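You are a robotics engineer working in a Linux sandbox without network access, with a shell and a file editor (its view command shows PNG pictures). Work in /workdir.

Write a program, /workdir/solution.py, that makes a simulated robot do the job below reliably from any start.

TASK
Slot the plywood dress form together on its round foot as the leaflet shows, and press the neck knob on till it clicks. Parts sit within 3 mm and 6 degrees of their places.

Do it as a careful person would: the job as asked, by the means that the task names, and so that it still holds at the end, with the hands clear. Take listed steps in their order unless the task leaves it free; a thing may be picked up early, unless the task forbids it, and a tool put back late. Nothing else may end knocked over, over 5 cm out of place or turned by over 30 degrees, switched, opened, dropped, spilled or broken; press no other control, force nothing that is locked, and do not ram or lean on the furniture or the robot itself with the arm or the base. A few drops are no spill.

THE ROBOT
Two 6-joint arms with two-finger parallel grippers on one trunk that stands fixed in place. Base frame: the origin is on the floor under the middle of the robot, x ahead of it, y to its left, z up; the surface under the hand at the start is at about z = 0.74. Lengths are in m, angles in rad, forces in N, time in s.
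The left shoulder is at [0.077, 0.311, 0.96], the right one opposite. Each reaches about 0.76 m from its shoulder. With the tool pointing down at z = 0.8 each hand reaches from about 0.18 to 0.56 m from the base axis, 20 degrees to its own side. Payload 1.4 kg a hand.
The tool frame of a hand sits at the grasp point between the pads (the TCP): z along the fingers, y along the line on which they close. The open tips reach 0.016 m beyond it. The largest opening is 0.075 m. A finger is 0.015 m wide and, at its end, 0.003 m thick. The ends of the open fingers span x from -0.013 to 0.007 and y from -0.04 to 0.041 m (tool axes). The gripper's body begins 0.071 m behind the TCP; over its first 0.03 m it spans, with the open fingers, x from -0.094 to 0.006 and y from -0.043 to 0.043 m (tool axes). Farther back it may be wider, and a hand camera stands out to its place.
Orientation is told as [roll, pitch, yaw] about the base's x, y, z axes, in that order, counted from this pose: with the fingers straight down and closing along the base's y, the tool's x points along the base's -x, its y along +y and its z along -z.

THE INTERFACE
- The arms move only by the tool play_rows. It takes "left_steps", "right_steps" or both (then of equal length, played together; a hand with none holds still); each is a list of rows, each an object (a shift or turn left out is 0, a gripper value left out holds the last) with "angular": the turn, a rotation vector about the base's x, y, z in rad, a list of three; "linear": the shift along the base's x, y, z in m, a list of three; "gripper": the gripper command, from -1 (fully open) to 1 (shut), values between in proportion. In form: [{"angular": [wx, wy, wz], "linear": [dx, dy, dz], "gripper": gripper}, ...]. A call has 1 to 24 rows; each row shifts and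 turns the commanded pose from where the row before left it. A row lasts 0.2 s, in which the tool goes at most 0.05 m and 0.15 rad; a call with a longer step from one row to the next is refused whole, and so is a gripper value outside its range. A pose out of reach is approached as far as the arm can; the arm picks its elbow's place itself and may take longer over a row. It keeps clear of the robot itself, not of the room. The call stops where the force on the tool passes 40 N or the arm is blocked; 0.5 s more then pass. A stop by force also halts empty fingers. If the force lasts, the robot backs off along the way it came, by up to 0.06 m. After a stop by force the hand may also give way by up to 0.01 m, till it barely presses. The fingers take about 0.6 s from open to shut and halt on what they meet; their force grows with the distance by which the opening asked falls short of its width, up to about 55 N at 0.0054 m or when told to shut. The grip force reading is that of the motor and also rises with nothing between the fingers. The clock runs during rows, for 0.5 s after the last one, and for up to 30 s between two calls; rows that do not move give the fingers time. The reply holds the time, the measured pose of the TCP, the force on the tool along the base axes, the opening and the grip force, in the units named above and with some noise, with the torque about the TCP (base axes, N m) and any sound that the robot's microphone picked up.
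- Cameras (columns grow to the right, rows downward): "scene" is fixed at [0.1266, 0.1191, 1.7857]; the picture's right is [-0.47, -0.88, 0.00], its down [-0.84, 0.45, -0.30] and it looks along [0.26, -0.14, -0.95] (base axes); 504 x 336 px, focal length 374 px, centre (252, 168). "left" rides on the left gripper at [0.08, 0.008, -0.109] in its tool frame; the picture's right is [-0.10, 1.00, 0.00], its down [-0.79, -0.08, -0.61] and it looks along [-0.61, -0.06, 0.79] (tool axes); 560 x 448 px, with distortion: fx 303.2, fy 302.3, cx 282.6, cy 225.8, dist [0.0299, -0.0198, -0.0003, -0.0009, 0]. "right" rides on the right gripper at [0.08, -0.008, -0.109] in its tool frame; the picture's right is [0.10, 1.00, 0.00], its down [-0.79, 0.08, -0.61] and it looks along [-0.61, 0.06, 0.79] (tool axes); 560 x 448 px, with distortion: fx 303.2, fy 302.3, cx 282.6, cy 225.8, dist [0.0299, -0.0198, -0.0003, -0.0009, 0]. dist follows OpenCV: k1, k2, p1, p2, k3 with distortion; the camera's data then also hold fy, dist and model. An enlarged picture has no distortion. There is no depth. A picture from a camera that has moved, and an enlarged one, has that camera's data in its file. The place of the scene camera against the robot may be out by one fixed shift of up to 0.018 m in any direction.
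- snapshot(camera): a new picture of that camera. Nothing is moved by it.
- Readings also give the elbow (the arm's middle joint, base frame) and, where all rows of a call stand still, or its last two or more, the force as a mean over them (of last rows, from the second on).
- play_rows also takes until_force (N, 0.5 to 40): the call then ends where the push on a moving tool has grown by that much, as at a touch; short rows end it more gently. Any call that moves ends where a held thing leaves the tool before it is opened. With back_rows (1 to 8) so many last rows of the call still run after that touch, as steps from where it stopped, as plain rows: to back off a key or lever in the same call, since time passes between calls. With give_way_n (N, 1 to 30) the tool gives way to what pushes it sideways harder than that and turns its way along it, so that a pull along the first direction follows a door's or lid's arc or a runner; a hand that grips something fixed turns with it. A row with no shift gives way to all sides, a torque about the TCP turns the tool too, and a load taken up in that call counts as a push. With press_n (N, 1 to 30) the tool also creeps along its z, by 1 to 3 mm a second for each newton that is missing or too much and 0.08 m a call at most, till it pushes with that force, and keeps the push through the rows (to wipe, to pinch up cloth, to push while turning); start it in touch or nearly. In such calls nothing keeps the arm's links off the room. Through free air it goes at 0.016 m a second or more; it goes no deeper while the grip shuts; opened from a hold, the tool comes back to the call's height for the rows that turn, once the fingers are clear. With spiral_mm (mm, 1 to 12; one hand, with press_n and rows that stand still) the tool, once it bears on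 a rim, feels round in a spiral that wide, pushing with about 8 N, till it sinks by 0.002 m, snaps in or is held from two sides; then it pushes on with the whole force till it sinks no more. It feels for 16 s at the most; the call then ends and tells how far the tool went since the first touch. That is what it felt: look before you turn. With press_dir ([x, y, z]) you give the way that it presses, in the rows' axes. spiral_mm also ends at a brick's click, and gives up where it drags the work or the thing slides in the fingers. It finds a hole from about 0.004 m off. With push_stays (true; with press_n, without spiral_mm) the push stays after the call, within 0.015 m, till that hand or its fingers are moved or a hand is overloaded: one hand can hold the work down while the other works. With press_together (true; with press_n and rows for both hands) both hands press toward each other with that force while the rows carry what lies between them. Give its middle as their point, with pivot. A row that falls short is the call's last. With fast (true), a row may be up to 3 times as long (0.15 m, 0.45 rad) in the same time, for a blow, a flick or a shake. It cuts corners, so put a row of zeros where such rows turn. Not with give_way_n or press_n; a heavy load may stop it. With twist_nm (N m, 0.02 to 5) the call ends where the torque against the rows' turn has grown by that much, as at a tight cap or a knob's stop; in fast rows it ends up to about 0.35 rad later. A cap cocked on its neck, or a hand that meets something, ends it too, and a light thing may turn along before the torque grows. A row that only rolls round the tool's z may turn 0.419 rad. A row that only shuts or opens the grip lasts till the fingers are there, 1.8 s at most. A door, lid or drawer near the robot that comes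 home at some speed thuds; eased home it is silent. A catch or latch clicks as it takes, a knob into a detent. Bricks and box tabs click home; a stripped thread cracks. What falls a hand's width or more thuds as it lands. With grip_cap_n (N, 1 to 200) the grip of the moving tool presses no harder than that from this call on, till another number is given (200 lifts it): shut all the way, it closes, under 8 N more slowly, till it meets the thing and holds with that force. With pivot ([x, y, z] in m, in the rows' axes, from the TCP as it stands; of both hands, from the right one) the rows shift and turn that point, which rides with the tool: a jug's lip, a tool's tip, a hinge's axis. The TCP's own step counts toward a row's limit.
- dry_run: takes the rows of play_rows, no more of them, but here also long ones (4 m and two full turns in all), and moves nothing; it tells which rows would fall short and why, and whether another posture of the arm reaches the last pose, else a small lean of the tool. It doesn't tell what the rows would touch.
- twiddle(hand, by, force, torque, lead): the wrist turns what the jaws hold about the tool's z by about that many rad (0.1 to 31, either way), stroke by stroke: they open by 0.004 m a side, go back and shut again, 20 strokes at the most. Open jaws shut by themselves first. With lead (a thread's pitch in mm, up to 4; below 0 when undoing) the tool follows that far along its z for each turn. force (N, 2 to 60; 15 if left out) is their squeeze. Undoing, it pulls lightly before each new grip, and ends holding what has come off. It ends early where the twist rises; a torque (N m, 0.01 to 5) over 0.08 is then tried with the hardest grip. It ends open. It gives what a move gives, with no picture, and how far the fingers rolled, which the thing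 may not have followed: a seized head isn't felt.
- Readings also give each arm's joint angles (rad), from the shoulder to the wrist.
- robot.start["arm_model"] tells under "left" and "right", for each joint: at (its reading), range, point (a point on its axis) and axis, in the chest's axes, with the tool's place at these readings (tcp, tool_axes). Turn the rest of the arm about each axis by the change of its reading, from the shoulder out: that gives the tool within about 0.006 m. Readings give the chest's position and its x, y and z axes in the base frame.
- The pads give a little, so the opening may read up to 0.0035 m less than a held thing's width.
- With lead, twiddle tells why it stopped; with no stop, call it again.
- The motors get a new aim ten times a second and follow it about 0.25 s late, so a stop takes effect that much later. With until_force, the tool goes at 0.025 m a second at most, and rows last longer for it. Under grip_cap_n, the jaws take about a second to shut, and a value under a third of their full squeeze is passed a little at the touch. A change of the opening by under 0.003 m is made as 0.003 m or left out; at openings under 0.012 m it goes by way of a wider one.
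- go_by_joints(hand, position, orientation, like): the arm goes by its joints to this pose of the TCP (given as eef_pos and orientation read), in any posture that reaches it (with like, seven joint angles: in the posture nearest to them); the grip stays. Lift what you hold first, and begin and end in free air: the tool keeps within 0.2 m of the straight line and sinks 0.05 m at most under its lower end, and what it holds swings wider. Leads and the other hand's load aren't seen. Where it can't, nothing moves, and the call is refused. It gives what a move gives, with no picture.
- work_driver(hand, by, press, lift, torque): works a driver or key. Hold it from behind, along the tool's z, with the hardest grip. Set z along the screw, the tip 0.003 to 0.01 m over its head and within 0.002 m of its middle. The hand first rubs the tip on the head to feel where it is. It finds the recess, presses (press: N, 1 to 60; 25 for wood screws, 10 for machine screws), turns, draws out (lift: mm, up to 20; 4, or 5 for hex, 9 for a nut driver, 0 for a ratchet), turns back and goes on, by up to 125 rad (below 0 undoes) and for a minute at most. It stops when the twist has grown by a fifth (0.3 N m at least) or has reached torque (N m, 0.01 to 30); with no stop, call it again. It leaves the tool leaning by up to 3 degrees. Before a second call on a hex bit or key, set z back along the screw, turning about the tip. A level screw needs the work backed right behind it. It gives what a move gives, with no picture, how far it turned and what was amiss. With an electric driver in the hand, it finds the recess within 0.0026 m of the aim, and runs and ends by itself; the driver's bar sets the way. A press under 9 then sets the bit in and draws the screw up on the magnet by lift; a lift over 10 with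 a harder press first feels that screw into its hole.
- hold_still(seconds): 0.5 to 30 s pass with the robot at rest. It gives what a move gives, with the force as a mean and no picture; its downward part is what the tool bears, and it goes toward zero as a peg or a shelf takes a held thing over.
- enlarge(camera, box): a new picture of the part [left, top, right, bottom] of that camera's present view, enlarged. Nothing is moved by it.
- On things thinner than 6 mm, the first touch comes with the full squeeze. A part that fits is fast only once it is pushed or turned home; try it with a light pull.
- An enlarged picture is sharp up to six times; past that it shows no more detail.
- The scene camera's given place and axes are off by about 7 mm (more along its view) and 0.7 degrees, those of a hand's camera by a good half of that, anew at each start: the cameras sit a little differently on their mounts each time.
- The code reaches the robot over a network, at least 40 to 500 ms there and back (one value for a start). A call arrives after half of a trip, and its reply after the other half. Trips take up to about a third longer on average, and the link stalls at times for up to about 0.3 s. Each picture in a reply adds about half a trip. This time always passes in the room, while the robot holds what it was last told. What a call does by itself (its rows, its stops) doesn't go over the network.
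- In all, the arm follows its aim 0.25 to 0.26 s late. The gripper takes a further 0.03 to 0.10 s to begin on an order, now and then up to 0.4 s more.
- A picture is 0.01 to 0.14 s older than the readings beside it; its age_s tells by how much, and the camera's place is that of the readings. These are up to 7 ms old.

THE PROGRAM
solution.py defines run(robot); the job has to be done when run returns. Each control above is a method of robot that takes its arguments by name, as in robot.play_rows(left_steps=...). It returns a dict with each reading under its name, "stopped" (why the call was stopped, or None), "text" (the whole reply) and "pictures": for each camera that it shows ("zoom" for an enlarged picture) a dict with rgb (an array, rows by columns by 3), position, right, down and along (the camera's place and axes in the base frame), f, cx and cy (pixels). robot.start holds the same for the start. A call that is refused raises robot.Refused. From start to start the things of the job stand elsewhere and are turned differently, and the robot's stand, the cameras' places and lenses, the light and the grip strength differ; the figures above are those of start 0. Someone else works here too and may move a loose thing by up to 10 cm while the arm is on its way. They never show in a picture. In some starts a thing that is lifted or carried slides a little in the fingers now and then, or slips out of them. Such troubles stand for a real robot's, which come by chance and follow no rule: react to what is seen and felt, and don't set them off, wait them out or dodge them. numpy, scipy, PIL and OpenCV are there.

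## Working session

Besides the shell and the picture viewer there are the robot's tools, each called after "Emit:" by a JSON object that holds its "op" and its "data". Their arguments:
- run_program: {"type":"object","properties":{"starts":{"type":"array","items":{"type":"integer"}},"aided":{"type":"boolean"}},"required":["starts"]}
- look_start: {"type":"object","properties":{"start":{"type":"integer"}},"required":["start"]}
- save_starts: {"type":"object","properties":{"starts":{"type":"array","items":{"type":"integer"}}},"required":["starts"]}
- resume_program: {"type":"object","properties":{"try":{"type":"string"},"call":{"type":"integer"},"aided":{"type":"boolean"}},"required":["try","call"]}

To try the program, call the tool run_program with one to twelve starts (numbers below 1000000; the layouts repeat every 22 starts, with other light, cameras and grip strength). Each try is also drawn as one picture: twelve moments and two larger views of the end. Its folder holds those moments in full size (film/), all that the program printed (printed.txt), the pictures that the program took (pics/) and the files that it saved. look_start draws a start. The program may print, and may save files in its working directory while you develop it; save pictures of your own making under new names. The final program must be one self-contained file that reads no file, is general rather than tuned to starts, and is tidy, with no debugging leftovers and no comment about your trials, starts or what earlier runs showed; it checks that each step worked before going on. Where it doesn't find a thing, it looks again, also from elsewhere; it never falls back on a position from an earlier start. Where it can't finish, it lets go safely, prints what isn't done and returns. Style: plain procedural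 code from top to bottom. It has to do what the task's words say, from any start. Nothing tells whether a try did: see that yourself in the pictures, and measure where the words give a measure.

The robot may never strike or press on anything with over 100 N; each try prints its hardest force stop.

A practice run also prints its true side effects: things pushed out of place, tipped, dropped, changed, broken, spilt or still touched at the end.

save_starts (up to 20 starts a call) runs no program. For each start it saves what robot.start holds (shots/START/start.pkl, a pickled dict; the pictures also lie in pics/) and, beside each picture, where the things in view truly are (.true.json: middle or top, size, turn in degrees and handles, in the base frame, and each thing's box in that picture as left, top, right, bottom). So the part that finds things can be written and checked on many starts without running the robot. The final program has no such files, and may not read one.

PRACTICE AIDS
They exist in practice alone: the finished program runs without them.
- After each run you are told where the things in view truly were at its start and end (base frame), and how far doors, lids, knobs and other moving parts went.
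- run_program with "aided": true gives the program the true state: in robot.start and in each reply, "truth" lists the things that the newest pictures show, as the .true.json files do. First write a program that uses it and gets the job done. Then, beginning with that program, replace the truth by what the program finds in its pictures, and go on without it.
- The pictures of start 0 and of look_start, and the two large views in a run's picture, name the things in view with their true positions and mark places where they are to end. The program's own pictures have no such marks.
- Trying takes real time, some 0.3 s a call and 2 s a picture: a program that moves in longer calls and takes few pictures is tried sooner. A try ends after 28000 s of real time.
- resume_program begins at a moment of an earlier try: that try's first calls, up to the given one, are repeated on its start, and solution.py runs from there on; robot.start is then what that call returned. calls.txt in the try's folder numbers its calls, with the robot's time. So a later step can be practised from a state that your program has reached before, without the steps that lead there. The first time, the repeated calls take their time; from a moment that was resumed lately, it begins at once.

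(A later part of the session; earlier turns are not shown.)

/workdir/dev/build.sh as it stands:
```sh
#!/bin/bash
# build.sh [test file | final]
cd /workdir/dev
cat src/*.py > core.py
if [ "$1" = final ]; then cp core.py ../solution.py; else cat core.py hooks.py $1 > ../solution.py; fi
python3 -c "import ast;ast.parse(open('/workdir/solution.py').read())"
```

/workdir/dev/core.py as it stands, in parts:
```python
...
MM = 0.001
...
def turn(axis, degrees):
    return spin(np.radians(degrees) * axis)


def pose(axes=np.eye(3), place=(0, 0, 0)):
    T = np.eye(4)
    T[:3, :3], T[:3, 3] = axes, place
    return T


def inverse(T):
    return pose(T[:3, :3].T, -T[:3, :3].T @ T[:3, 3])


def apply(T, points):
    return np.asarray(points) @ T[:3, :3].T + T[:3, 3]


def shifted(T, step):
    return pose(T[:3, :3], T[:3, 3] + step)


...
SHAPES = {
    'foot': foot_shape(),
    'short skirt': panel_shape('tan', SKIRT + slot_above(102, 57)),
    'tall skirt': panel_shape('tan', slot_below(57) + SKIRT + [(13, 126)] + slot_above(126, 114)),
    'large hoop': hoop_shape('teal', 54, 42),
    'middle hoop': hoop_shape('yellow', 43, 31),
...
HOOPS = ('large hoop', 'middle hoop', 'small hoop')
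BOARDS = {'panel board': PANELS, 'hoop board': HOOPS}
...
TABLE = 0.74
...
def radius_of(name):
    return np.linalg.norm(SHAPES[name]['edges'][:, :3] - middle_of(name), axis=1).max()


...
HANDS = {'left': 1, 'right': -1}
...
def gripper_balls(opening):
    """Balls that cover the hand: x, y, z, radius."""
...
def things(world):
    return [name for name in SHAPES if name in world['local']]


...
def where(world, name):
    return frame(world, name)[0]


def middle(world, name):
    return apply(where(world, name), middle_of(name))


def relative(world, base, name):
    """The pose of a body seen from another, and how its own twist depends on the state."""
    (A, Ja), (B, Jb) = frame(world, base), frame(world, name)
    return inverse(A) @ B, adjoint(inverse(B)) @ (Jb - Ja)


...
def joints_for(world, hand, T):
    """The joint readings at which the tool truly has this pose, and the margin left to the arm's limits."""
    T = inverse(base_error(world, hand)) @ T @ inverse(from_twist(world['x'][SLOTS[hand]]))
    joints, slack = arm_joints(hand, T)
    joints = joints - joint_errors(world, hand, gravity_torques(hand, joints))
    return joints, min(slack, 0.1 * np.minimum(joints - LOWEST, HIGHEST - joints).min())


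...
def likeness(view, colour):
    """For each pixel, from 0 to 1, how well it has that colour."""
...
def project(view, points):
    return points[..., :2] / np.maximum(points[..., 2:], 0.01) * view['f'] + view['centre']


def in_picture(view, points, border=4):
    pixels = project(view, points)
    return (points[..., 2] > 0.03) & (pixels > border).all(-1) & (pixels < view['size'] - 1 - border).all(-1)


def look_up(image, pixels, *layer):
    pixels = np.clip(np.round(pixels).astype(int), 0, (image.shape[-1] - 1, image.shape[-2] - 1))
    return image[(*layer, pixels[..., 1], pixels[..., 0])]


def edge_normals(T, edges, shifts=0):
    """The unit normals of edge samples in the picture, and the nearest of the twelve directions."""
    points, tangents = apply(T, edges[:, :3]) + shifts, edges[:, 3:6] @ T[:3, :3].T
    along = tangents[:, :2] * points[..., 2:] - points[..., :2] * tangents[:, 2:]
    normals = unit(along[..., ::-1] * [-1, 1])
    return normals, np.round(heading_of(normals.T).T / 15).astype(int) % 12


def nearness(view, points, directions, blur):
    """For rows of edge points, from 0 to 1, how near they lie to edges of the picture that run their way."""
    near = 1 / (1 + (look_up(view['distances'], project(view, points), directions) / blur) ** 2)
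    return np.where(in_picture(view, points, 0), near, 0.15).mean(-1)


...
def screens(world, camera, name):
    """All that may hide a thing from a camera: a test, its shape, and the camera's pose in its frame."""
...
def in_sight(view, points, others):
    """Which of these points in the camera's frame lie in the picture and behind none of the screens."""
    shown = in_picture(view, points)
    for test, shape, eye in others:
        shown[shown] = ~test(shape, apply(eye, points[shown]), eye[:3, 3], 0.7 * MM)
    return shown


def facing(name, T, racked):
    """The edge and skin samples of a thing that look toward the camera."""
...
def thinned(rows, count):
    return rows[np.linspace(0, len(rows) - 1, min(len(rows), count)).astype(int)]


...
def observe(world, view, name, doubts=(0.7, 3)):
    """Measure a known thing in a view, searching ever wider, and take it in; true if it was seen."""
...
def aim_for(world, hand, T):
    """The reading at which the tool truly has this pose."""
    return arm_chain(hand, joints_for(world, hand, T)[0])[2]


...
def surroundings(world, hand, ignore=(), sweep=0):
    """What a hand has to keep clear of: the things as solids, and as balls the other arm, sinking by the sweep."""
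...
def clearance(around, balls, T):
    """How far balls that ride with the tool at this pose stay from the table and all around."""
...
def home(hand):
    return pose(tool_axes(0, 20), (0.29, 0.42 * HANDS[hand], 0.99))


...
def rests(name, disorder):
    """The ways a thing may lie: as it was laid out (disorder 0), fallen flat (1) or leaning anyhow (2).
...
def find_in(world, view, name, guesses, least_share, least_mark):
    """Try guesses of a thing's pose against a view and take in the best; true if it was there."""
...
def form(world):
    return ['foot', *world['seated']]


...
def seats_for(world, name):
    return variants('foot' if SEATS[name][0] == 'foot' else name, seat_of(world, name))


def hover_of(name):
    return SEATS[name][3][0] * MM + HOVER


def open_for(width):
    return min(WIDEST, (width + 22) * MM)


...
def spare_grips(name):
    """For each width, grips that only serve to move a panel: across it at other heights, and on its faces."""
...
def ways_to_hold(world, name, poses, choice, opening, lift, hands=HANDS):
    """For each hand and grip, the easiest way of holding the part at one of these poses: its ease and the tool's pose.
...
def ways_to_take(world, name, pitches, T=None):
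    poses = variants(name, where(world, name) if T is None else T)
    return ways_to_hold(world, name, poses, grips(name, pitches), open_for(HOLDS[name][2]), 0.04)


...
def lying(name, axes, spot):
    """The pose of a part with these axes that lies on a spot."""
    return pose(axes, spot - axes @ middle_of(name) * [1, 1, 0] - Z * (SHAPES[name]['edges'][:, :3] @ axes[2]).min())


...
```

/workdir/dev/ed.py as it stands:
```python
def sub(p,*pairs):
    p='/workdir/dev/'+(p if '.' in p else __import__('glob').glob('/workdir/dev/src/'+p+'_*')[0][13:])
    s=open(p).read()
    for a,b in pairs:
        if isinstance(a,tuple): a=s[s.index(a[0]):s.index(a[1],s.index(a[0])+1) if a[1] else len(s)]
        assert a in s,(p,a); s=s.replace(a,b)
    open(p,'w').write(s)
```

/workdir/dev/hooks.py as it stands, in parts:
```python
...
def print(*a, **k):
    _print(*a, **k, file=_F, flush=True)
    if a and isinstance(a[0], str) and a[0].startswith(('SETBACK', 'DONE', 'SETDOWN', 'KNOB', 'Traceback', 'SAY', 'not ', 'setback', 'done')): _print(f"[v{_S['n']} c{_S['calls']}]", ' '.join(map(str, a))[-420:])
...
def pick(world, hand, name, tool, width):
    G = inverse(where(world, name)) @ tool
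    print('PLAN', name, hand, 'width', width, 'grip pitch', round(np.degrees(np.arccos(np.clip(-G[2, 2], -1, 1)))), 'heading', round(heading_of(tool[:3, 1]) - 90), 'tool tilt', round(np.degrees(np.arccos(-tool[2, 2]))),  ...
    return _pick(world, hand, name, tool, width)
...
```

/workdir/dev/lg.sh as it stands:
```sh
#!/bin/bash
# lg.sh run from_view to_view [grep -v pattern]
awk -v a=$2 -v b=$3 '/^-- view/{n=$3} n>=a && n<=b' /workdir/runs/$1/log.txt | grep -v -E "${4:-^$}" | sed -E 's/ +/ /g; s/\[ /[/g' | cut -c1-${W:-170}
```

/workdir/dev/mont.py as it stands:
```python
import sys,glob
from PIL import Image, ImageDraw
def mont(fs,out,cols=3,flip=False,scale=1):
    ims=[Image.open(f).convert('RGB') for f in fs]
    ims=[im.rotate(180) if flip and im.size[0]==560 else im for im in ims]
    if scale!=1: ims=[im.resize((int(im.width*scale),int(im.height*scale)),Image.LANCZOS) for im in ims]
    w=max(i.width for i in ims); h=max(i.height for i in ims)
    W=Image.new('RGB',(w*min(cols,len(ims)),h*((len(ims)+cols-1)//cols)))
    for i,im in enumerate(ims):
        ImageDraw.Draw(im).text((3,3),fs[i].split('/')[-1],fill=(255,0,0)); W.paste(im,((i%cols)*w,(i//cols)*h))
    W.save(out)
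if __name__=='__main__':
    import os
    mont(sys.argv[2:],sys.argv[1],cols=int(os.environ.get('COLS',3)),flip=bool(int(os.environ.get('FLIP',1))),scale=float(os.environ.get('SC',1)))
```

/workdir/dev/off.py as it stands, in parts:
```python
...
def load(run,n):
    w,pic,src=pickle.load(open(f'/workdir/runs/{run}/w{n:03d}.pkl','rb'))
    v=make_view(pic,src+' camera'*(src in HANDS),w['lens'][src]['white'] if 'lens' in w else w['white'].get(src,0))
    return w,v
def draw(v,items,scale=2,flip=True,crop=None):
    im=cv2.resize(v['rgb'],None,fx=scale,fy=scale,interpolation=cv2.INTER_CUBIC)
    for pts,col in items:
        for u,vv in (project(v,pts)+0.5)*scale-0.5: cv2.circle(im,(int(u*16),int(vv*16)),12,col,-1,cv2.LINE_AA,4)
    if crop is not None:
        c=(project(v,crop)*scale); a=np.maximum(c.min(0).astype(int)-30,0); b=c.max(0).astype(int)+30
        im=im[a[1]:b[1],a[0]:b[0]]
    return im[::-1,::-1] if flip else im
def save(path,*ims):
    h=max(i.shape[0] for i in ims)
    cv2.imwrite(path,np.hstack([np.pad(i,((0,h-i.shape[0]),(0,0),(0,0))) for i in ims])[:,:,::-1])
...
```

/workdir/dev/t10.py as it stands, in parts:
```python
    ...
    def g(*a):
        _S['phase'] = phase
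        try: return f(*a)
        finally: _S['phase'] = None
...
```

View /tmp/m1.png

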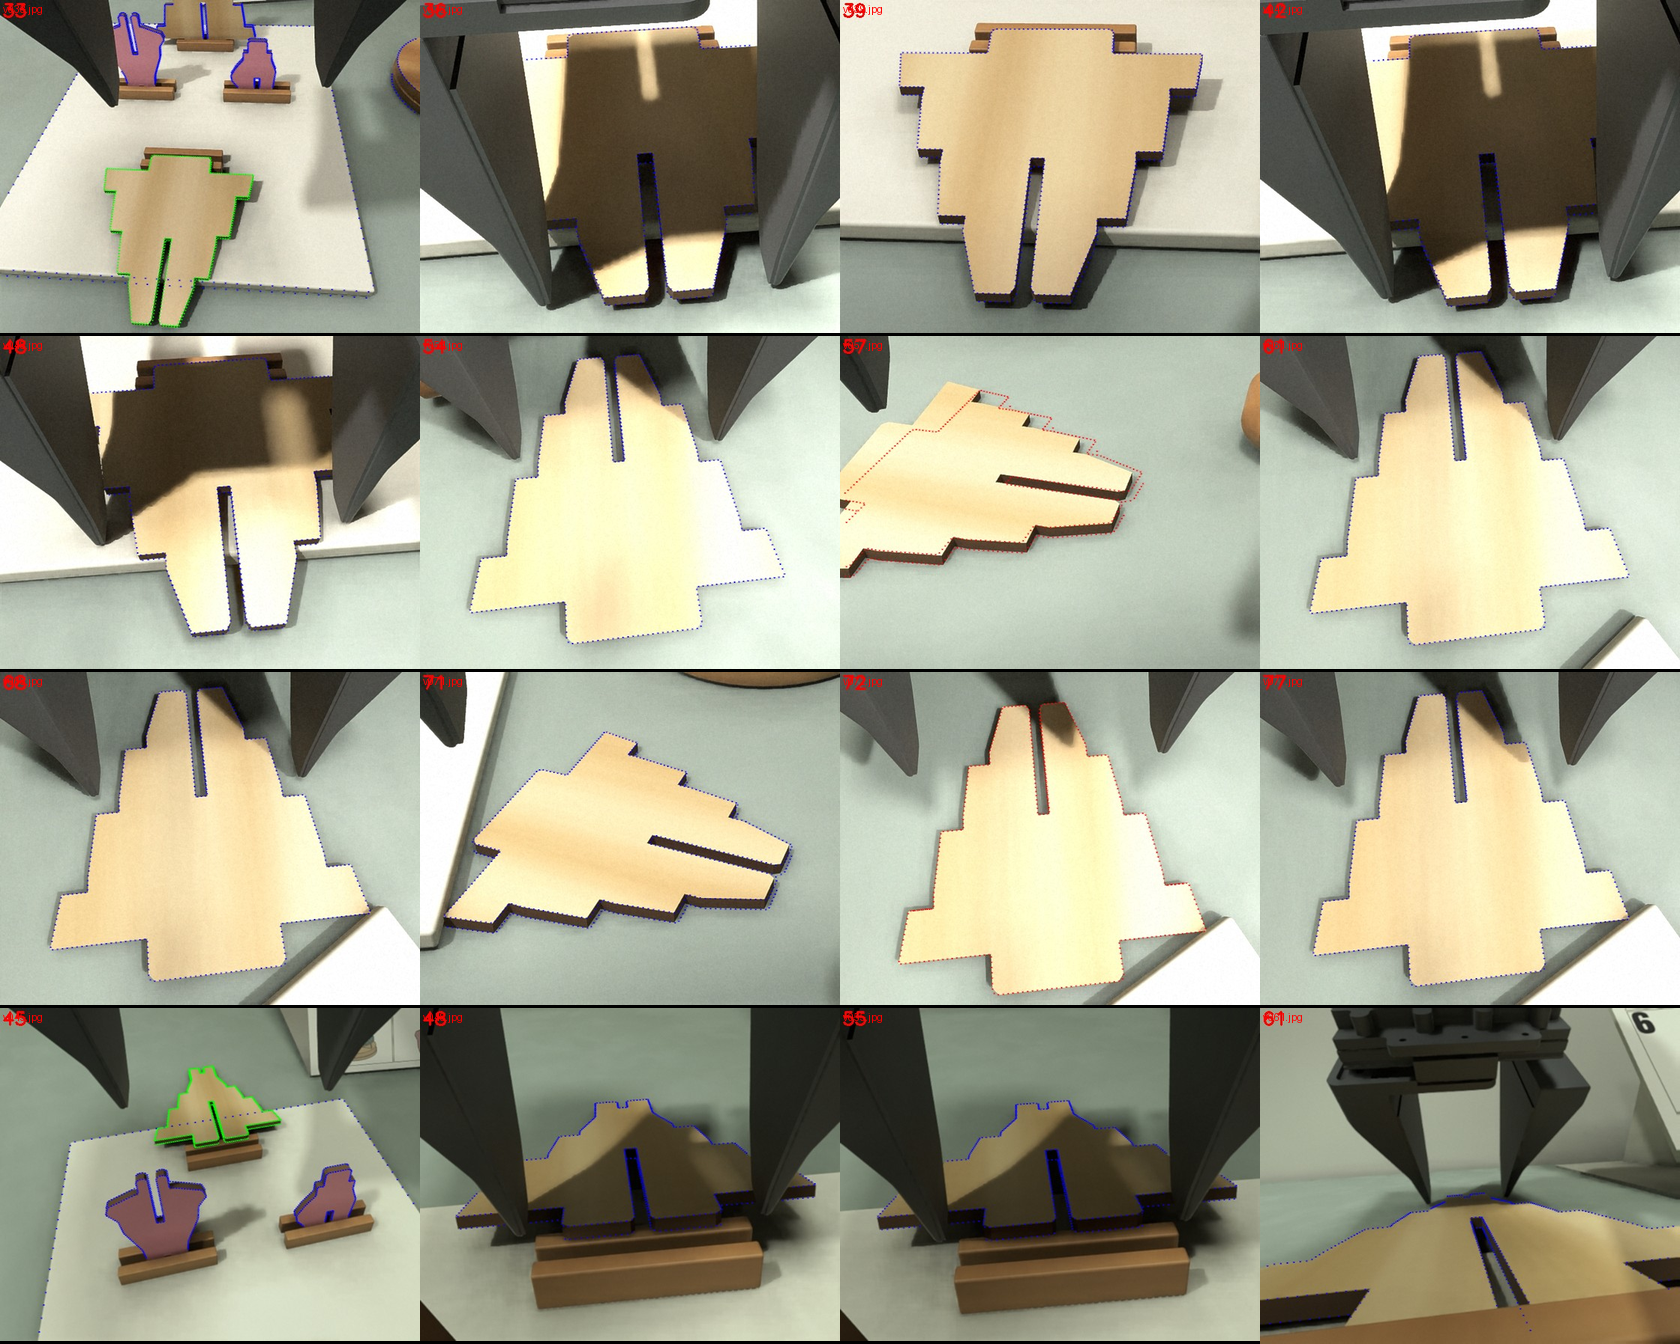

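```bash
cd /workdir/runs; ../dev/lg.sh 035_start80021 52 66 'saw |MISS|DRY' | cut -c1-200 | head -70; grep -n "play_rows" 035_start80021/calls.txt | sed -n 1,3p | cut -c1-250;  sed -n 192,203p 035_start80021/calls.txt | cut -c1-250
```

```text
-- view 52 left f=673 call 186 t=372
 play left 6 rows [-0.34 0.16 -0.65] at [320.7 137. 760.1] F [-1.8, 1.0, 4.2] open 0.0658 lag 11 
 play left 6 rows [0.15 0.25 -0.01] at [320.8 137.3 760.1] F [-2.6, 0.8, 3.7] open 0.0658 lag 11 
 play left 6 rows [0.03 -0.05 1.15] at [319.9 136.9 760.4] F [-0.8, 0.2, 3.1] open 0.0658 lag 10 
 play left 6 rows [0.75 0.26 0.05] at [321.6 137.3 759.9] F [-1.9, 0.6, 3.1] open 0.0658 lag 10 
 play left 6 rows [-0.47 -0.05 1.01] at [321.4 137.8 759.9] F [-2.4, 0.3, 5.3] open 0.0658 lag 9 
 play left 6 rows [-0.35 -0.36 -0. ] at [319.8 137.2 760.3] F [-0.4, 0.3, 3.1] open 0.0658 lag 9 
 play left 1 rows [0. 0. 0.] 1.0 at [321.7 136. 759.5] F [-1.4, 0.7, 1.6] open 0.0 lag 9 
 play left 1 rows [0. 0. 0.] -0.7600000000000002 at [320.5 136. 757.1] F [0.2, -0.9, 1.7] open 0.0 lag 7 
setback: the fingers did not close on the tall skirt as they should
 play left 1 rows [1.47 -3.47 5.56] at [320.6 135. 758.3] F [3.0, -0.6, -0.8] open 0.0 lag 2 
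 play left 1 rows [0. 0. 0.] 0.84 at [320.6 135.5 758.8] F [-0.1, 0.2, -0.8] open 0.0 lag 1 
 play left 6 rows [0.23 0.18 39.96] at [320.8 136. 798.5] F [1.5, -1.3, -2.8] open 0.0 lag 1 
 play right 1 rows [-0.65 0.4 -1.16] at [292.8 -416.6 988.7] F [0.5, 0.3, -0.4] open 0.0749 lag 0 
 play left 1 rows [0. 0. 0.] -1.0 at [320.9 134.7 799.8] F [-2.1, 0.6, 0.2] open 0.0 lag 2 
 play left 19 rows [6.09 22.91 128.42] at [326.8 156.9 928.2] F [3.2, -2.4, 1.4] open 0.0 lag 2 
-- view 53 left f=822 call 202 t=397
 play left 27 rows [-37.28 264.23 60.44] at [289.2 421.3 989.7] F [3.2, 1.7, 0.9] open 0.0 lag 3 
 play right 33 rows [47.48 374.64 -54.44] at [339.9 -42.3 935.5] F [-1.1, 0.5, 1.0] open 0.0749 lag 1 
-- view 54 right f=839 call 209 t=412
 play right 33 rows [-46.93 -374.93 56.19] at [293.7 -415.3 989.4] F [-1.3, 1.0, -1.9] open 0.0749 lag 2 
 play left 1 rows [0. 0. 0.] -1.0 at [289. 421.2 989.5] F [-2.3, -2.7, -2.9] open 0.0 lag 3 
 play left 36 rows [-18.01 -271.52 -116.56] at [271.8 149.7 873.1] F [2.9, -1.6, -1.1] open 0.0 lag 3 
-- view 55 left f=1097 call 217 t=430
 play left 1 rows [0. 0. 0.] -1.0 at [272. 151.1 871.9] F [3.2, -2.8, 0.5] open 0.0 lag 1 
 play left 6 rows [21.48 3.56 25.95] at [293.3 153.6 898.2] F [0.8, -1.6, -0.7] open 0.0 lag 2 
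-- view 56 left f=537 call 221 t=434
 no tall skirt [(0.19, 1.0, 0.56), (0.21, 1.0, 0.37), (0.15, 0.72, 0.46), (0.17, 0.63, 0.47)] 1.3s
 no tall skirt [(0.3, 0.59, 0.32), (0.38, 0.75, 0.32), (0.25, 0.49, 0.33), (0.0, 0.0, 0.0), (0.24, 1.0, 0.55), (0.15, 0.6, 0.43), (0.09, 0.5, 0.35), (0.0, 0.0, 0.0)] 0.6s
 no tall skirt [(0.03, 1.0, 0.56), (0.04, 1.0, 0.6), (0.31, 1.0, 0.51), (0.05, 1.0, 0.66), (0.24, 0.75, 0.68), (0.0, 0.0, 0.0), (0.07, 0.65, 0.31), (0.21, 0.63, 0.61), (0
-- view 57 scene f=1498 call 222 t=458
 no tall skirt [(0.24, 0.08, 0.18), (0.0, 0.0, 0.0), (0.17, 0.09, 0.45), (0.18, 0.8, 0.54), (0.19, 0.72, 0.48), (0.15, 0.18, 0.23), (0.29, 0.86, 0.23), (0.22, 0.78, 0.29)
 no tall skirt [(0.0, 0.0, 0.0), (0.31, 0.88, 0.78), (0.2, 0.86, 0.88), (0.0, 0.0, 0.0), (0.15, 1.0, 0.58), (0.0, 0.0, 0.0), (0.0, 0.0, 0.0), (0.97, 1.0, 0.1), (0.24, 0.8
 play left 1 rows [0. 0. 0.] -1.0 at [294.2 153.8 898.9] F [-2.0, 1.5, -1.2] open 0.0 lag 3 
 play left 5 rows [-14.67 -41.97 17.44] at [278.9 113.1 916.1] F [-1.5, 0.9, -2.7] open 0.0 lag 2 
-- view 58 left f=538 call 226 t=477
 no tall skirt [(0.28, 1.0, 0.64), (0.14, 0.67, 0.5), (0.21, 0.7, 0.58), (0.21, 0.67, 0.55)] 0.3s
 no tall skirt [(0.25, 0.81, 0.85), (0.22, 0.76, 0.83), (0.08, 0.61, 0.73), (0.18, 0.47, 0.7), (0.15, 0.68, 0.52), (0.13, 1.0, 1.0), (0.05, 0.7, 0.66), (0.17, 1.0, 0.87)]
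 no tall skirt [(0.23, 1.0, 0.52), (0.12, 1.0, 0.71), (0.24, 1.0, 0.47), (0.03, 1.0, 0.78), (0.29, 0.85, 0.58), (0.15, 0.42, 0.48), (0.16, 1.0, 0.79), (0.16, 1.0, 0.92), 
-- view 59 scene f=1476 call 227 t=513
 no tall skirt [(0.29, 0.35, 0.5), (0.11, 0.24, 0.18), (0.16, 0.1, 0.29), (0.0, 0.0, 0.0), (0.17, 0.2, 0.21), (0.22, 0.39, 0.3), (0.11, 0.44, 0.07), (0.16, 0.05, 0.26)] 1
 no tall skirt [(0.0, 0.0, 0.0), (0.21, 1.0, 0.71), (0.07, 1.0, 0.44), (0.0, 0.0, 0.0), (0.25, 0.86, 0.85), (0.17, 1.0, 0.65), (0.2, 1.0, 0.91), (0.02, 1.0, 0.65), (0.0, 
 play left 1 rows [0. 0. 0.] -1.0 at [278.5 113. 915.6] F [2.4, -2.1, 0.8] open 0.0 lag 2 
 play left 13 rows [5.36 143.99 -0.02] at [283.8 254.6 916.8] F [-0.7, 0.7, -1.4] open 0.0 lag 3 
-- view 60 left f=541 call 231 t=533
 no tall skirt [(0.27, 1.0, 0.6), (0.21, 0.68, 0.34), (0.19, 1.0, 0.47), (0.15, 0.7, 0.53)] 1.0s
 no tall skirt [(0.3, 0.67, 0.59), (0.18, 0.72, 0.53), (0.16, 1.0, 0.59), (0.24, 0.59, 0.4), (0.13, 0.72, 0.3), (0.27, 0.67, 0.5), (0.19, 0.82, 0.64), (0.11, 1.0, 0.5)] 1
 no tall skirt [(0.27, 0.28, 0.27), (0.46, 1.0, 0.5), (0.13, 1.0, 0.63), (0.13, 1.0, 0.49), (0.29, 1.0, 0.6), (0.11, 0.14, 0.27), (0.29, 0.74, 0.81), (0.2, 1.0, 0.56), (0
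-- view 61 scene f=1499 call 232 t=589
 no tall skirt [(0.26, 0.5, 0.62), (0.13, 1.0, 0.74), (0.39, 1.0, 0.4), (0.43, 1.0, 0.43)] 1.6s
 no tall skirt [(0.71, 0.95, 0.14), (0.19, 0.86, 0.29)] 0.3s
 no tall skirt [(0.44, 1.0, 0.24), (0.26, 1.0, 0.88), (0.27, 1.0, 0.3), (0.38, 1.0, 0.52), (0.19, 1.0, 0.08), (0.26, 1.0, 0.15), (0.08, 1.0, 0.68), (0.15, 1.0, 0.5), (0.6
 play left 23 rows [5.71 165.73 71.35] at [289.6 421.1 987.5] F [-0.9, -1.1, -0.6] open 0.0749 lag 2 
 play right 35 rows [156.7 386.55 -70.83] at [449. -30.2 917.2] F [3.1, 2.9, 1.6] open 0.0749 lag 3 
-- view 62 right f=515 call 238 t=613
 no tall skirt [(0.59, 1.0, 0.23), (0.32, 1.0, 0.24), (0.06, 0.12, 0.41), (0.24, 0.5, 0.77)] 0.7s
 no tall skirt [(0.21, 0.12, 0.26), (0.43, 0.68, 0.07), (0.31, 0.23, 0.08), (0.0, 0.0, 0.0), (0.19, 0.09, 0.39), (0.0, 0.0, 0.0), (0.0, 0.0, 0.0), (0.05, 0.3, 0.16)] 0.9s
 no tall skirt [(0.6, 1.0, 1.0), (0.43, 1.0, 0.33), (0.0, 0.0, 0.0), (0.28, 1.0, 0.16), (0.67, 1.0, 0.08), (0.0, 0.0, 0.0), (0.12, 0.23, 0.85), (0.15, 1.0, 0.83), (0.0, 0
-- view 63 scene f=1499 call 239 t=628
 no tall skirt [(0.1, 1.0, 0.28), (0.13, 1.0, 0.74), (0.18, 1.0, 0.52)] 0.7s
 no tall skirt [(0.0, 0.0, 0.0), (0.0, 0.0, 0.0), (0.0, 0.0, 0.0)] 0.1s
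 no tall skirt [(0.35, 0.83, 0.78), (0.34, 1.0, 0.66), (0.33, 0.83, 0.77), (0.25, 0.79, 0.92), (0.3, 0.82, 0.27), (0.23, 0.72, 0.72), (0.26, 1.0, 0.39), (0.24, 0.83, 0.8)
 play right 36 rows [-156.79 -388.56 74.47] at [293.4 -417.6 994.3] F [2.8, -0.8, 3.1] open 0.0749 lag 1 
 play left 19 rows [163.82 -135.43 -73.14] at [454.5 285.3 917. ] F [4.9, 0.1, 1.8] open 0.0749 lag 5 
-- view 64 left f=539 call 245 t=644
 no tall skirt [(0.65, 1.0, 0.92), (0.25, 1.0, 0.99), (0.66, 1.0, 0.98), (0.9, 1.0, 0.13), (0.71, 1.0, 1.0), (0.74, 1.0, 0.17), (0.0, 0.0, 0.0), (0.0, 0.0, 0.0), (0.79, 1
-- view 65 scene f=1498 call 246 t=652
 no tall skirt [(0.24, 1.0, 1.0), (0.38, 1.0, 1.0), (0.34, 1.0, 1.0), (0.39, 1.0, 0.45), (0.0, 0.0, 0.0), (0.0, 0.0, 0.0), (0.52, 1.0, 1.0), (0.12, 1.0, 1.0), (0.25, 1.0,
 play left 19 rows [-164.48 133.05 71.35] at [289.8 418.5 985.3] F [3.3, 0.4, 2.5] open 0.0749 lag 2 
 play right 26 rows [-27.6 191.26 -76.15] at [265.6 -227.1 919. ] F [-0.3, 0.0, 1.5] open 0.0749 lag 1 
2:2 2.5 s play_rows
4:4 5.2 s play_rows
6:6 10.8 s play_rows
192 355.2 s play_rows
193 356.5 s play_rows
194 362.1 s play_rows
195 363.0 s play_rows
196 368.7 s play_rows
197 370.5 s play_rows
198 371.4 s play_rows
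199 377.1 s play_rows
200 377.3 s dry_run
201 382.3 s play_rows
202 382.5 s enlarge
203 383.1 s dry_run
```

```bash
cd /workdir/runs; FLIP=0 COLS=4 SC=0.75 python3 ../dev/mont.py /tmp/m1.png 035_start80021/v0{50,52,53,54,55,56,57,58,60,61,62,64}.jpg; ../dev/lg.sh 035_start80021 64 72 'saw |MISS|DRY|no tall' | cut -c1-200 | head -30
```

```text
-- view 64 left f=539 call 245 t=644
-- view 65 scene f=1498 call 246 t=652
 play left 19 rows [-164.48 133.05 71.35] at [289.8 418.5 985.3] F [3.3, 0.4, 2.5] open 0.0749 lag 2 
 play right 26 rows [-27.6 191.26 -76.15] at [265.6 -227.1 919. ] F [-0.3, 0.0, 1.5] open 0.0749 lag 1 
-- view 66 right f=523 call 252 t=666
-- view 67 scene f=1342 call 253 t=690
 play right 18 rows [181.85 83.28 -0.82] at [447.1 -144.3 918.1] F [0.9, -0.5, -0.1] open 0.0749 lag 1 
-- view 68 right f=519 call 256 t=703
-- view 69 scene f=1451 call 257 t=715
 play right 16 rows [-149.51 -207.06 -1.01] at [298.6 -350.5 916.3] F [1.6, -0.9, 0.4] open 0.0749 lag 1 
-- view 70 right f=510 call 260 t=729
-- view 71 scene f=1366 call 261 t=764
 play right 14 rows [140.39 -81.55 1.79] at [436.6 -431.1 918.3] F [-2.0, 1.5, 0.0] open 0.0749 lag 3 
-- view 72 right f=514 call 264 t=786
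```

View /tmp/m1.png

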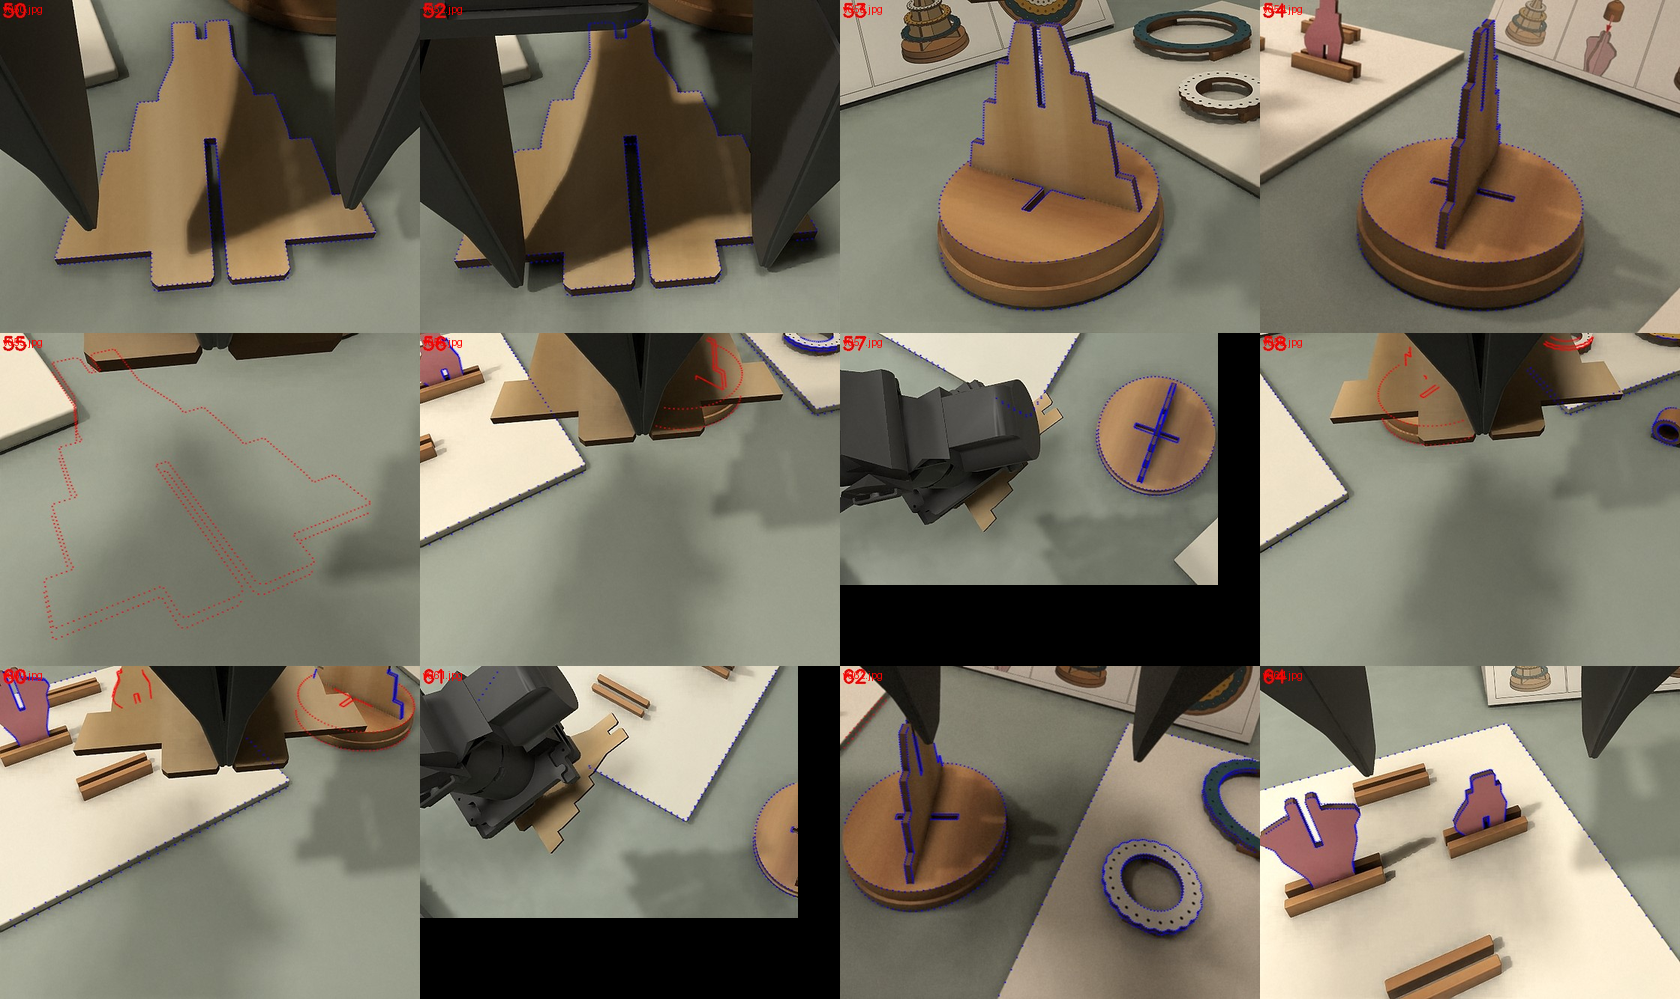

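```bash
cd /workdir/dev; cp -r src src_035; cat ed.py; cat > d1.py <<'E'
from off import *
for run,n,name in (('035_start80015',22,'short skirt'),('035_start80020',161,'narrow bodice')):
    w,v=load(run,n)
    for h in HANDS: w['told'][h]=aim_for(w,h,home(h))
    T=where(w,name); print(name, middle(w,name)*1000, T[:3,:3], apply(T,SHAPES[name]['edges'][:,:3])[:,2].min())
    t=time.time(); print(len(ways_to_take(w,name,range(-145,146,5))), time.time()-t)
    for width,choice in spare_grips(name).items():
        t=time.time(); ways=ways_to_hold(w,name,[T],choice,open_for(width),0.04); print(width,{k:round(x[0],2) for k,x in ways.items()},time.time()-t)
        balls=gripper_balls(open_for(width)); around=surroundings(w,'left',[name])
        for key,G in choice.items():
            tool=T@G
            if tool[2,2]<-0.8 and abs(tool[2,1])<0.5 and width==44: print('  ',key,round(joints_for(w,'left',tool)[1],3),[round(1000*clearance(around,balls,shifted(tool,Z*h)),1) for h in (0.005,0.015,0.03)])
E
python3 d1.py
```

```text
def sub(p,*pairs):
    p='/workdir/dev/'+(p if '.' in p else __import__('glob').glob('/workdir/dev/src/'+p+'_*')[0][13:])
    s=open(p).read()
    for a,b in pairs:
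        if isinstance(a,tuple): a=s[s.index(a[0]):s.index(a[1],s.index(a[0])+1) if a[1] else len(s)]
        assert a in s,(p,a); s=s.replace(a,b)
    open(p,'w').write(s)
short skirt [514.24 286.26 762.08] [[ 0.05 -0.    1.  ]
 [ 1.   -0.   -0.05]
 [ 0.    1.    0.  ]] 0.7599121275396307
0 0.038266897201538086
4 {} 0.009901285171508789
44 {} 0.025502920150756836
   (-120, 1) -0.108 [np.float64(2.0), np.float64(8.9), np.float64(23.7)]
   (-110, 1) -0.108 [np.float64(2.0), np.float64(9.4), np.float64(24.3)]
   (-100, 1) -0.108 [np.float64(2.0), np.float64(10.2), np.float64(25.1)]
   (-90, 1) -0.108 [np.float64(2.2), np.float64(11.2), np.float64(26.1)]
   (-80, 1) -0.109 [np.float64(2.1), np.float64(10.6), np.float64(18.7)]
   (-70, 1) -0.109 [np.float64(-7.7), np.float64(-7.7), np.float64(-6.3)]
   (-60, 1) -0.109 [np.float64(-21.4), np.float64(-21.4), np.float64(-21.4)]
   (60, -1) -0.038 [np.float64(-54.5), np.float64(-46.2), np.float64(-32.7)]
   (70, -1) -0.017 [np.float64(-23.1), np.float64(-15.7), np.float64(-4.0)]
   (80, -1) 0.035 [np.float64(-4.7), np.float64(-4.7), np.float64(-3.5)]
   (90, -1) 0.067 [np.float64(-6.2), np.float64(-4.7), np.float64(6.4)]
   (100, -1) 0.097 [np.float64(-1.6), np.float64(6.8), np.float64(20.7)]
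   (110, -1) 0.119 [np.float64(2.0), np.float64(9.6), np.float64(24.5)]
   (120, -1) 0.097 [np.float64(2.0), np.float64(9.2), np.float64(24.1)]
32 {} 0.018314123153686523
narrow bodice [612.95 152.8  744.  ] [[-0.9   0.04 -0.43]
 [ 0.43 -0.01 -0.9 ]
 [-0.04 -1.   -0.01]] 0.741377066712886
0 0.06642842292785645
4 {} 0.01165914535522461
27 {} 0.020033836364746094
24 {} 0.0415494441986084
```

```bash
cd /workdir/runs; for f in 0[23]*/log.txt; do awk -v f=${f%/*} '/^PLAN (short|tall|wide|narrow)/{p=$0; want=($NF>30)} want&&/\] 1\.0 at/{print f, p, "|", $(NF-7),$(NF-6),$(NF-5),$(NF-4),$(NF-3),$(NF-2),$(NF-1),$NF; want=0}' $f; done | sed 's/PLAN //; s/grip pitch/gp/; s/heading/h/' | cut -c1-190 | sort -k2,3 -s
```

```text
024_start14 narrow bodice ('left', (65, 0)) 0.56 0.69 h 79 tilt 90 | F [1.2, 0.6, 2.4] open 0.0147 lag 8
035_start80018 narrow bodice left width 16 gp 120 h 7 tool tilt 18 part tilt 102 | F [-1.6, 0.9, 0.7] open 0.0146 lag 7
035_start80018 narrow bodice left width 16 gp 60 h 61 tool tilt 30 part tilt 90 | F [-1.6, 1.5, 2.3] open 0.0146 lag 7
024_start9 short skirt ('left', (70, 0)) 0.64 0.84 h 39 tilt 90 | F [0.1, 0.8, 3.1] open 0.0 lag 11
024_start9 short skirt ('left', (70, 0)) 0.64 0.84 h 39 tilt 90 | F [0.9, -0.7, 2.0] open 0.0 lag 9
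024_start9 short skirt ('left', (70, 0)) 0.63 0.84 h 37 tilt 90 | F [-2.1, 2.5, 3.5] open 0.0 lag 11
024_start9 short skirt ('left', (70, 0)) 0.63 0.84 h 45 tilt 90 | F [-1.7, 1.1, 2.7] open 0.0 lag 11
024_start9 short skirt ('left', (70, 0)) 0.64 0.85 h 46 tilt 90 | F [1.1, -0.4, 1.3] open 0.0 lag 9
024_start9 short skirt ('left', (70, 0)) 0.64 0.85 h 47 tilt 90 | F [-0.4, 1.0, 2.6] open 0.0 lag 6
024_start9 short skirt ('left', (70, 0)) 0.64 0.84 h 49 tilt 90 | F [3.6, 0.0, 2.6] open 0.0 lag 4
024_start9 short skirt ('right', (75, 0)) 0.39 0.82 h 47 tilt 90 | F [0.5, 1.1, 1.7] open 0.0549 lag 7
035_start80014 short skirt left width 58 gp 55 h -9 tool tilt 14 part tilt 41 | F [0.7, 0.5, 1.1] open 0.0588 lag 2
035_start80024 short skirt left width 32 gp 90 h -10 tool tilt 10 part tilt 100 | F [-1.1, 0.2, 0.5] open 0.037 lag 2
035_start80024 short skirt left width 32 gp 90 h -9 tool tilt 10 part tilt 100 | F [1.5, -0.1, 1.6] open 0.037 lag 1
035_start80024 short skirt left width 58 gp 95 h -9 tool tilt 5 part tilt 100 | F [-1.7, 0.5, 5.4] open 0.059 lag 8
035_start80024 short skirt left width 58 gp 75 h -140 tool tilt 15 part tilt 90 | F [-0.4, 0.4, 3.8] open 0.0 lag 7
035_start80024 short skirt left width 58 gp 75 h -130 tool tilt 15 part tilt 90 | F [0.0, -1.0, 3.3] open 0.0372 lag 9
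035_start80024 short skirt left width 58 gp 75 h -129 tool tilt 15 part tilt 90 | F [-2.0, 0.8, 4.2] open 0.0 lag 13
035_start80024 short skirt left width 58 gp 75 h -128 tool tilt 15 part tilt 90 | F [-0.1, -1.1, 3.9] open 0.0567 lag 8
030_start7 tall skirt ('right', (60, 0)) 0.72 0.88 h -80 tilt 90 | F [-0.9, -0.6, 1.3] open 0.0248 lag 4
035_start80018 tall skirt left width 44 gp 120 h 6 tool tilt 21 part tilt 99 | F [0.6, 0.0, 3.9] open 0.0594 lag 9
035_start80018 tall skirt left width 44 gp 120 h 6 tool tilt 21 part tilt 99 | F [-2.5, 0.7, 0.7] open 0.0594 lag 0
035_start80018 tall skirt left width 26 gp 140 h 5 tool tilt 45 part tilt 95 | F [0.0, 1.1, 0.6] open 0.0249 lag 4
035_start80018 tall skirt left width 26 gp 60 h -120 tool tilt 30 part tilt 90 | F [-1.1, 2.6, 1.1] open 0.0249 lag 3
035_start80019 tall skirt left width 44 gp 50 h -69 tool tilt 40 part tilt 90 | F [1.7, -0.4, 0.9] open 0.0427 lag 4
035_start80019 tall skirt left width 26 gp 60 h 60 tool tilt 30 part tilt 90 | F [0.1, 0.4, 2.4] open 0.0248 lag 7
035_start80021 tall skirt left width 4 gp 150 h -63 tool tilt 39 part tilt 111 | F [0.9, -1.3, -1.1] open 0.0032 lag 2
035_start80021 tall skirt left width 44 gp 90 h 0 tool tilt 0 part tilt 90 | F [-1.4, 0.7, 1.6] open 0.0 lag 9
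035_start80021 tall skirt left width 26 gp 90 h -10 tool tilt 5 part tilt 85 | F [-0.6, 0.6, 3.6] open 0.0248 lag 8
035_start80024 tall skirt left width 26 gp 60 h -11 tool tilt 30 part tilt 90 | F [-0.7, -0.2, 1.4] open 0.025 lag 5
035_start80024 tall skirt left width 26 gp 60 h -140 tool tilt 30 part tilt 90 | F [-1.5, 1.6, 3.2] open 0.025 lag 7
030_start11 wide bodice ('left', (60, 0)) 0.75 0.92 h 61 tilt 90 | F [1.0, 0.5, 2.0] open 0.0146 lag 4
035_start80016 wide bodice left width 16 gp 110 h 6 tool tilt 20 part tilt 90 | F [-1.4, 0.6, 1.5] open 0.0148 lag 7
035_start80016 wide bodice left width 16 gp 65 h 41 tool tilt 25 part tilt 90 | F [-1.8, 0.8, 3.1] open 0.0146 lag 6
035_start80022 wide bodice left width 16 gp 125 h 0 tool tilt 31 part tilt 98 | F [0.9, 0.6, 1.0] open 0.0146 lag 6
035_start80022 wide bodice left width 16 gp 60 h -123 tool tilt 30 part tilt 90 | F [2.3, -3.3, -0.4] open 0.0146 lag 8
035_start80025 wide bodice left width 4 gp 90 h 66 tool tilt 6 part tilt 84 | F [-0.5, 0.2, 0.4] open 0.0035 lag 2
035_start80025 wide bodice left width 16 gp 60 h -146 tool tilt 30 part tilt 90 | F [-1.1, 1.1, 2.8] open 0.0147 lag 9
```

```bash
cd /workdir/dev; python3 - <<'E'
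from ed import sub
sub('g',
(('def guesses_on_table(world','def find_in(world'), '''def best_places(view, into, name, ways, grid, step):
    """For each way of lying, the place over the table where colour and outline fit best; the best ones first."""
    colour, found = likeness(view, SHAPES[name]['colour']), []
    for axes, floor, lean, rise, racked in ways if len(grid) else ():
        centre = grid.mean(0)
        T = lying(name, axes, centre + Z * (TABLE + floor * MM))
        edges, skin = facing(name, into @ T, racked)
        if len(skin) < 5:
            continue
        shifts = ((grid - centre) @ into[:3, :3].T)[:, None].astype(np.float32)
        probes = apply(into @ T, thinned(skin, 13)[:, :3]).astype(np.float32)
        hues = look_up(colour, project(view, probes + shifts)).mean(1)
        keep, edges = np.nonzero(hues > 0.4)[0], thinned(edges, 70)
        if len(keep):
            blur = max(1.5, 0.7 * step * view['f'] / (into @ T)[2, 3])
            marks = np.minimum(hues[keep], 0.8) * nearness(view, apply(into @ T, edges[:, :3]) + shifts[keep],
                                                           edge_normals(into @ T, edges, shifts[keep])[1], blur)
            found.append((marks.max(), shifted(T, grid[keep[marks.argmax()]] - centre), lean, rise, racked))
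    found.sort(key=lambda entry: -entry[0])
    return [entry[1:] for entry in found if entry[0] > 0.3]


def guesses_on_table(world, view, name, disorder=0):
    """Likely poses of a thing on the table, each with its leeway."""
    into, step = inverse(where(world, view['camera'])), max(0.0025, radius_of(name) / 10)
    grid = np.mgrid[0.26:0.71:step, -0.6:0.6:step, 0:1].reshape(3, -1).T
    for other in things(world):
        distance = np.linalg.norm((grid - middle(world, other))[:, :2], axis=1)
        if other in BOARDS.get(name, ()):
            grid = grid[distance < 0.13]
        elif other != name and other not in BOARDS:
            grid = grid[distance > 0.4 * radius_of(other)]
    spots = apply(into, grid + Z * (TABLE + 0.014))
    reach = 2 * int(0.5 * radius_of(name) * view['f'] / np.median(np.abs(spots[:, 2]))) + 9
    colour = cv2.dilate(likeness(view, SHAPES[name]['colour']), np.ones((reach, reach)))
    grid = grid[in_picture(view, spots, -20) & (look_up(colour, project(view, spots)) > 0.6)]
    if name == 'knob':
        grid = grid[in_sight(view, apply(into, grid + Z * (TABLE + 0.018)), screens(world, view['camera'], name))]
    return best_places(view, into, name, rests(name, disorder), grid, step)


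def guesses_on_form(world, view, name):
    """Poses in and above a part's seat, each with its leeway; a hoop may also hang aslant."""
    seats = seats_for(world, name)[:2 if name in ('short skirt', 'narrow bodice') else 1]
    slants = [np.eye(3)] + [turn(Z, angle) @ turn(X, 22) for angle in range(0, 360, 60) if name in HOOPS]
    guesses = [(seat @ pose(slant, Z * height), 2 + 5 * (height > 0), 2 + 6 * (height > 0), False)
               for seat in seats for slant in slants for height in np.arange(0, hover_of(name), 0.015)]
    if name in HOOPS:
        grid = np.mgrid[-0.04:0.04:0.004, -0.04:0.04:0.004, 0.02:0.12:0.004].reshape(3, -1).T
        into, axis = inverse(where(world, view['camera'])), seats[0][:3, 3] * [1, 1, 0]
        guesses += best_places(view, into, name, rests(name, 2), grid + axis, 0.004)[:10]
    return guesses


'''),
('guesses_on_form(world, name), 0.35','guesses_on_form(world, view, name), 0.35'))
E
./build.sh; cat > d2.py <<'E'
from off import *
import core
ims=[]
_m=core.measure
def measure(*a):
    m=_m(*a); L.append((round(float(m['support']),2),round(float(m['colour']),2),round(float(m['share']),2))); return m
core.measure=measure
for n in (104,105,144,145):
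    w,v=load('035_start80019',n); L=[]
    for each in form(w): observe(w,v,each)
    t=time.time(); g=guesses_on_form(w,v,'middle hoop')[42:]; print(n,len(g),time.time()-t); L=[]
    ok=find_in(w,v,'middle hoop',g,0.35,0.7); print(ok,L)
    into=inverse(where(w,v['camera']))
    T=relative(w,v['camera'],'middle hoop')[0] if ok else into@g[0][0] if g else np.eye(4)
    if ok: print(middle(w,'middle hoop'))
    ims.append(draw(v,[(apply(T,SHAPES['middle hoop']['edges'][:,:3]),(255,0,0))],1))
    ims.append(np.dstack([(likeness(v,'yellow')*255).astype(np.uint8)[::-1,::-1]]*3))
save('/tmp/m1.png',*ims[:4])
E
python3 d2.py
```

```text
104 10 0.9133241176605225
True [(1.07, 0.94, 0.9), (0.35, 1.0, 0.24), (0.61, 0.94, 0.7), (0.49, 0.61, 0.55), (0.23, 0.7, 0.45), (0.36, 0.59, 0.24), (0.27, 0.44, 1.0), (0.29, 0.4, 0.68), (0.25, 0.4, 0.57), (0.37, 0.87, 0.65)]
[ 0.56 -0.03  0.85]
105 10 0.5572957992553711
True [(0.85, 0.93, 0.61), (0.34, 0.45, 0.8), (0.26, 1.0, 0.49), (0.12, 1.0, 0.71), (0.0, 1.0, 0.61), (0.36, 1.0, 0.93), (0.15, 0.36, 1.0), (0.48, 1.0, 0.88), (1.0, 0.86, 0.68), (0.54, 1.0, 0.16)]
[ 0.56 -0.03  0.85]
144 10 0.9141404628753662
True [(1.07, 0.95, 0.91), (0.0, 0.0, 0.0), (0.65, 0.87, 0.61), (0.61, 0.93, 0.7), (0.44, 0.67, 0.41), (0.42, 1.0, 0.17), (0.27, 0.47, 0.84), (0.44, 0.58, 0.91), (0.33, 0.44, 0.66), (0.71, 0.93, 0.67)]
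[ 0.56 -0.03  0.85]
145 10 0.5453996658325195
True [(0.86, 0.89, 0.59), (0.16, 1.0, 0.72), (0.37, 0.49, 0.68), (0.33, 1.0, 0.73), (0.35, 0.25, 0.89), (0.21, 1.0, 0.7), (0.26, 1.0, 0.91), (0.74, 1.0, 0.81), (0.2, 1.0, 1.0), (0.24, 1.0, 0.77)]
[ 0.58 -0.04  0.84]
```

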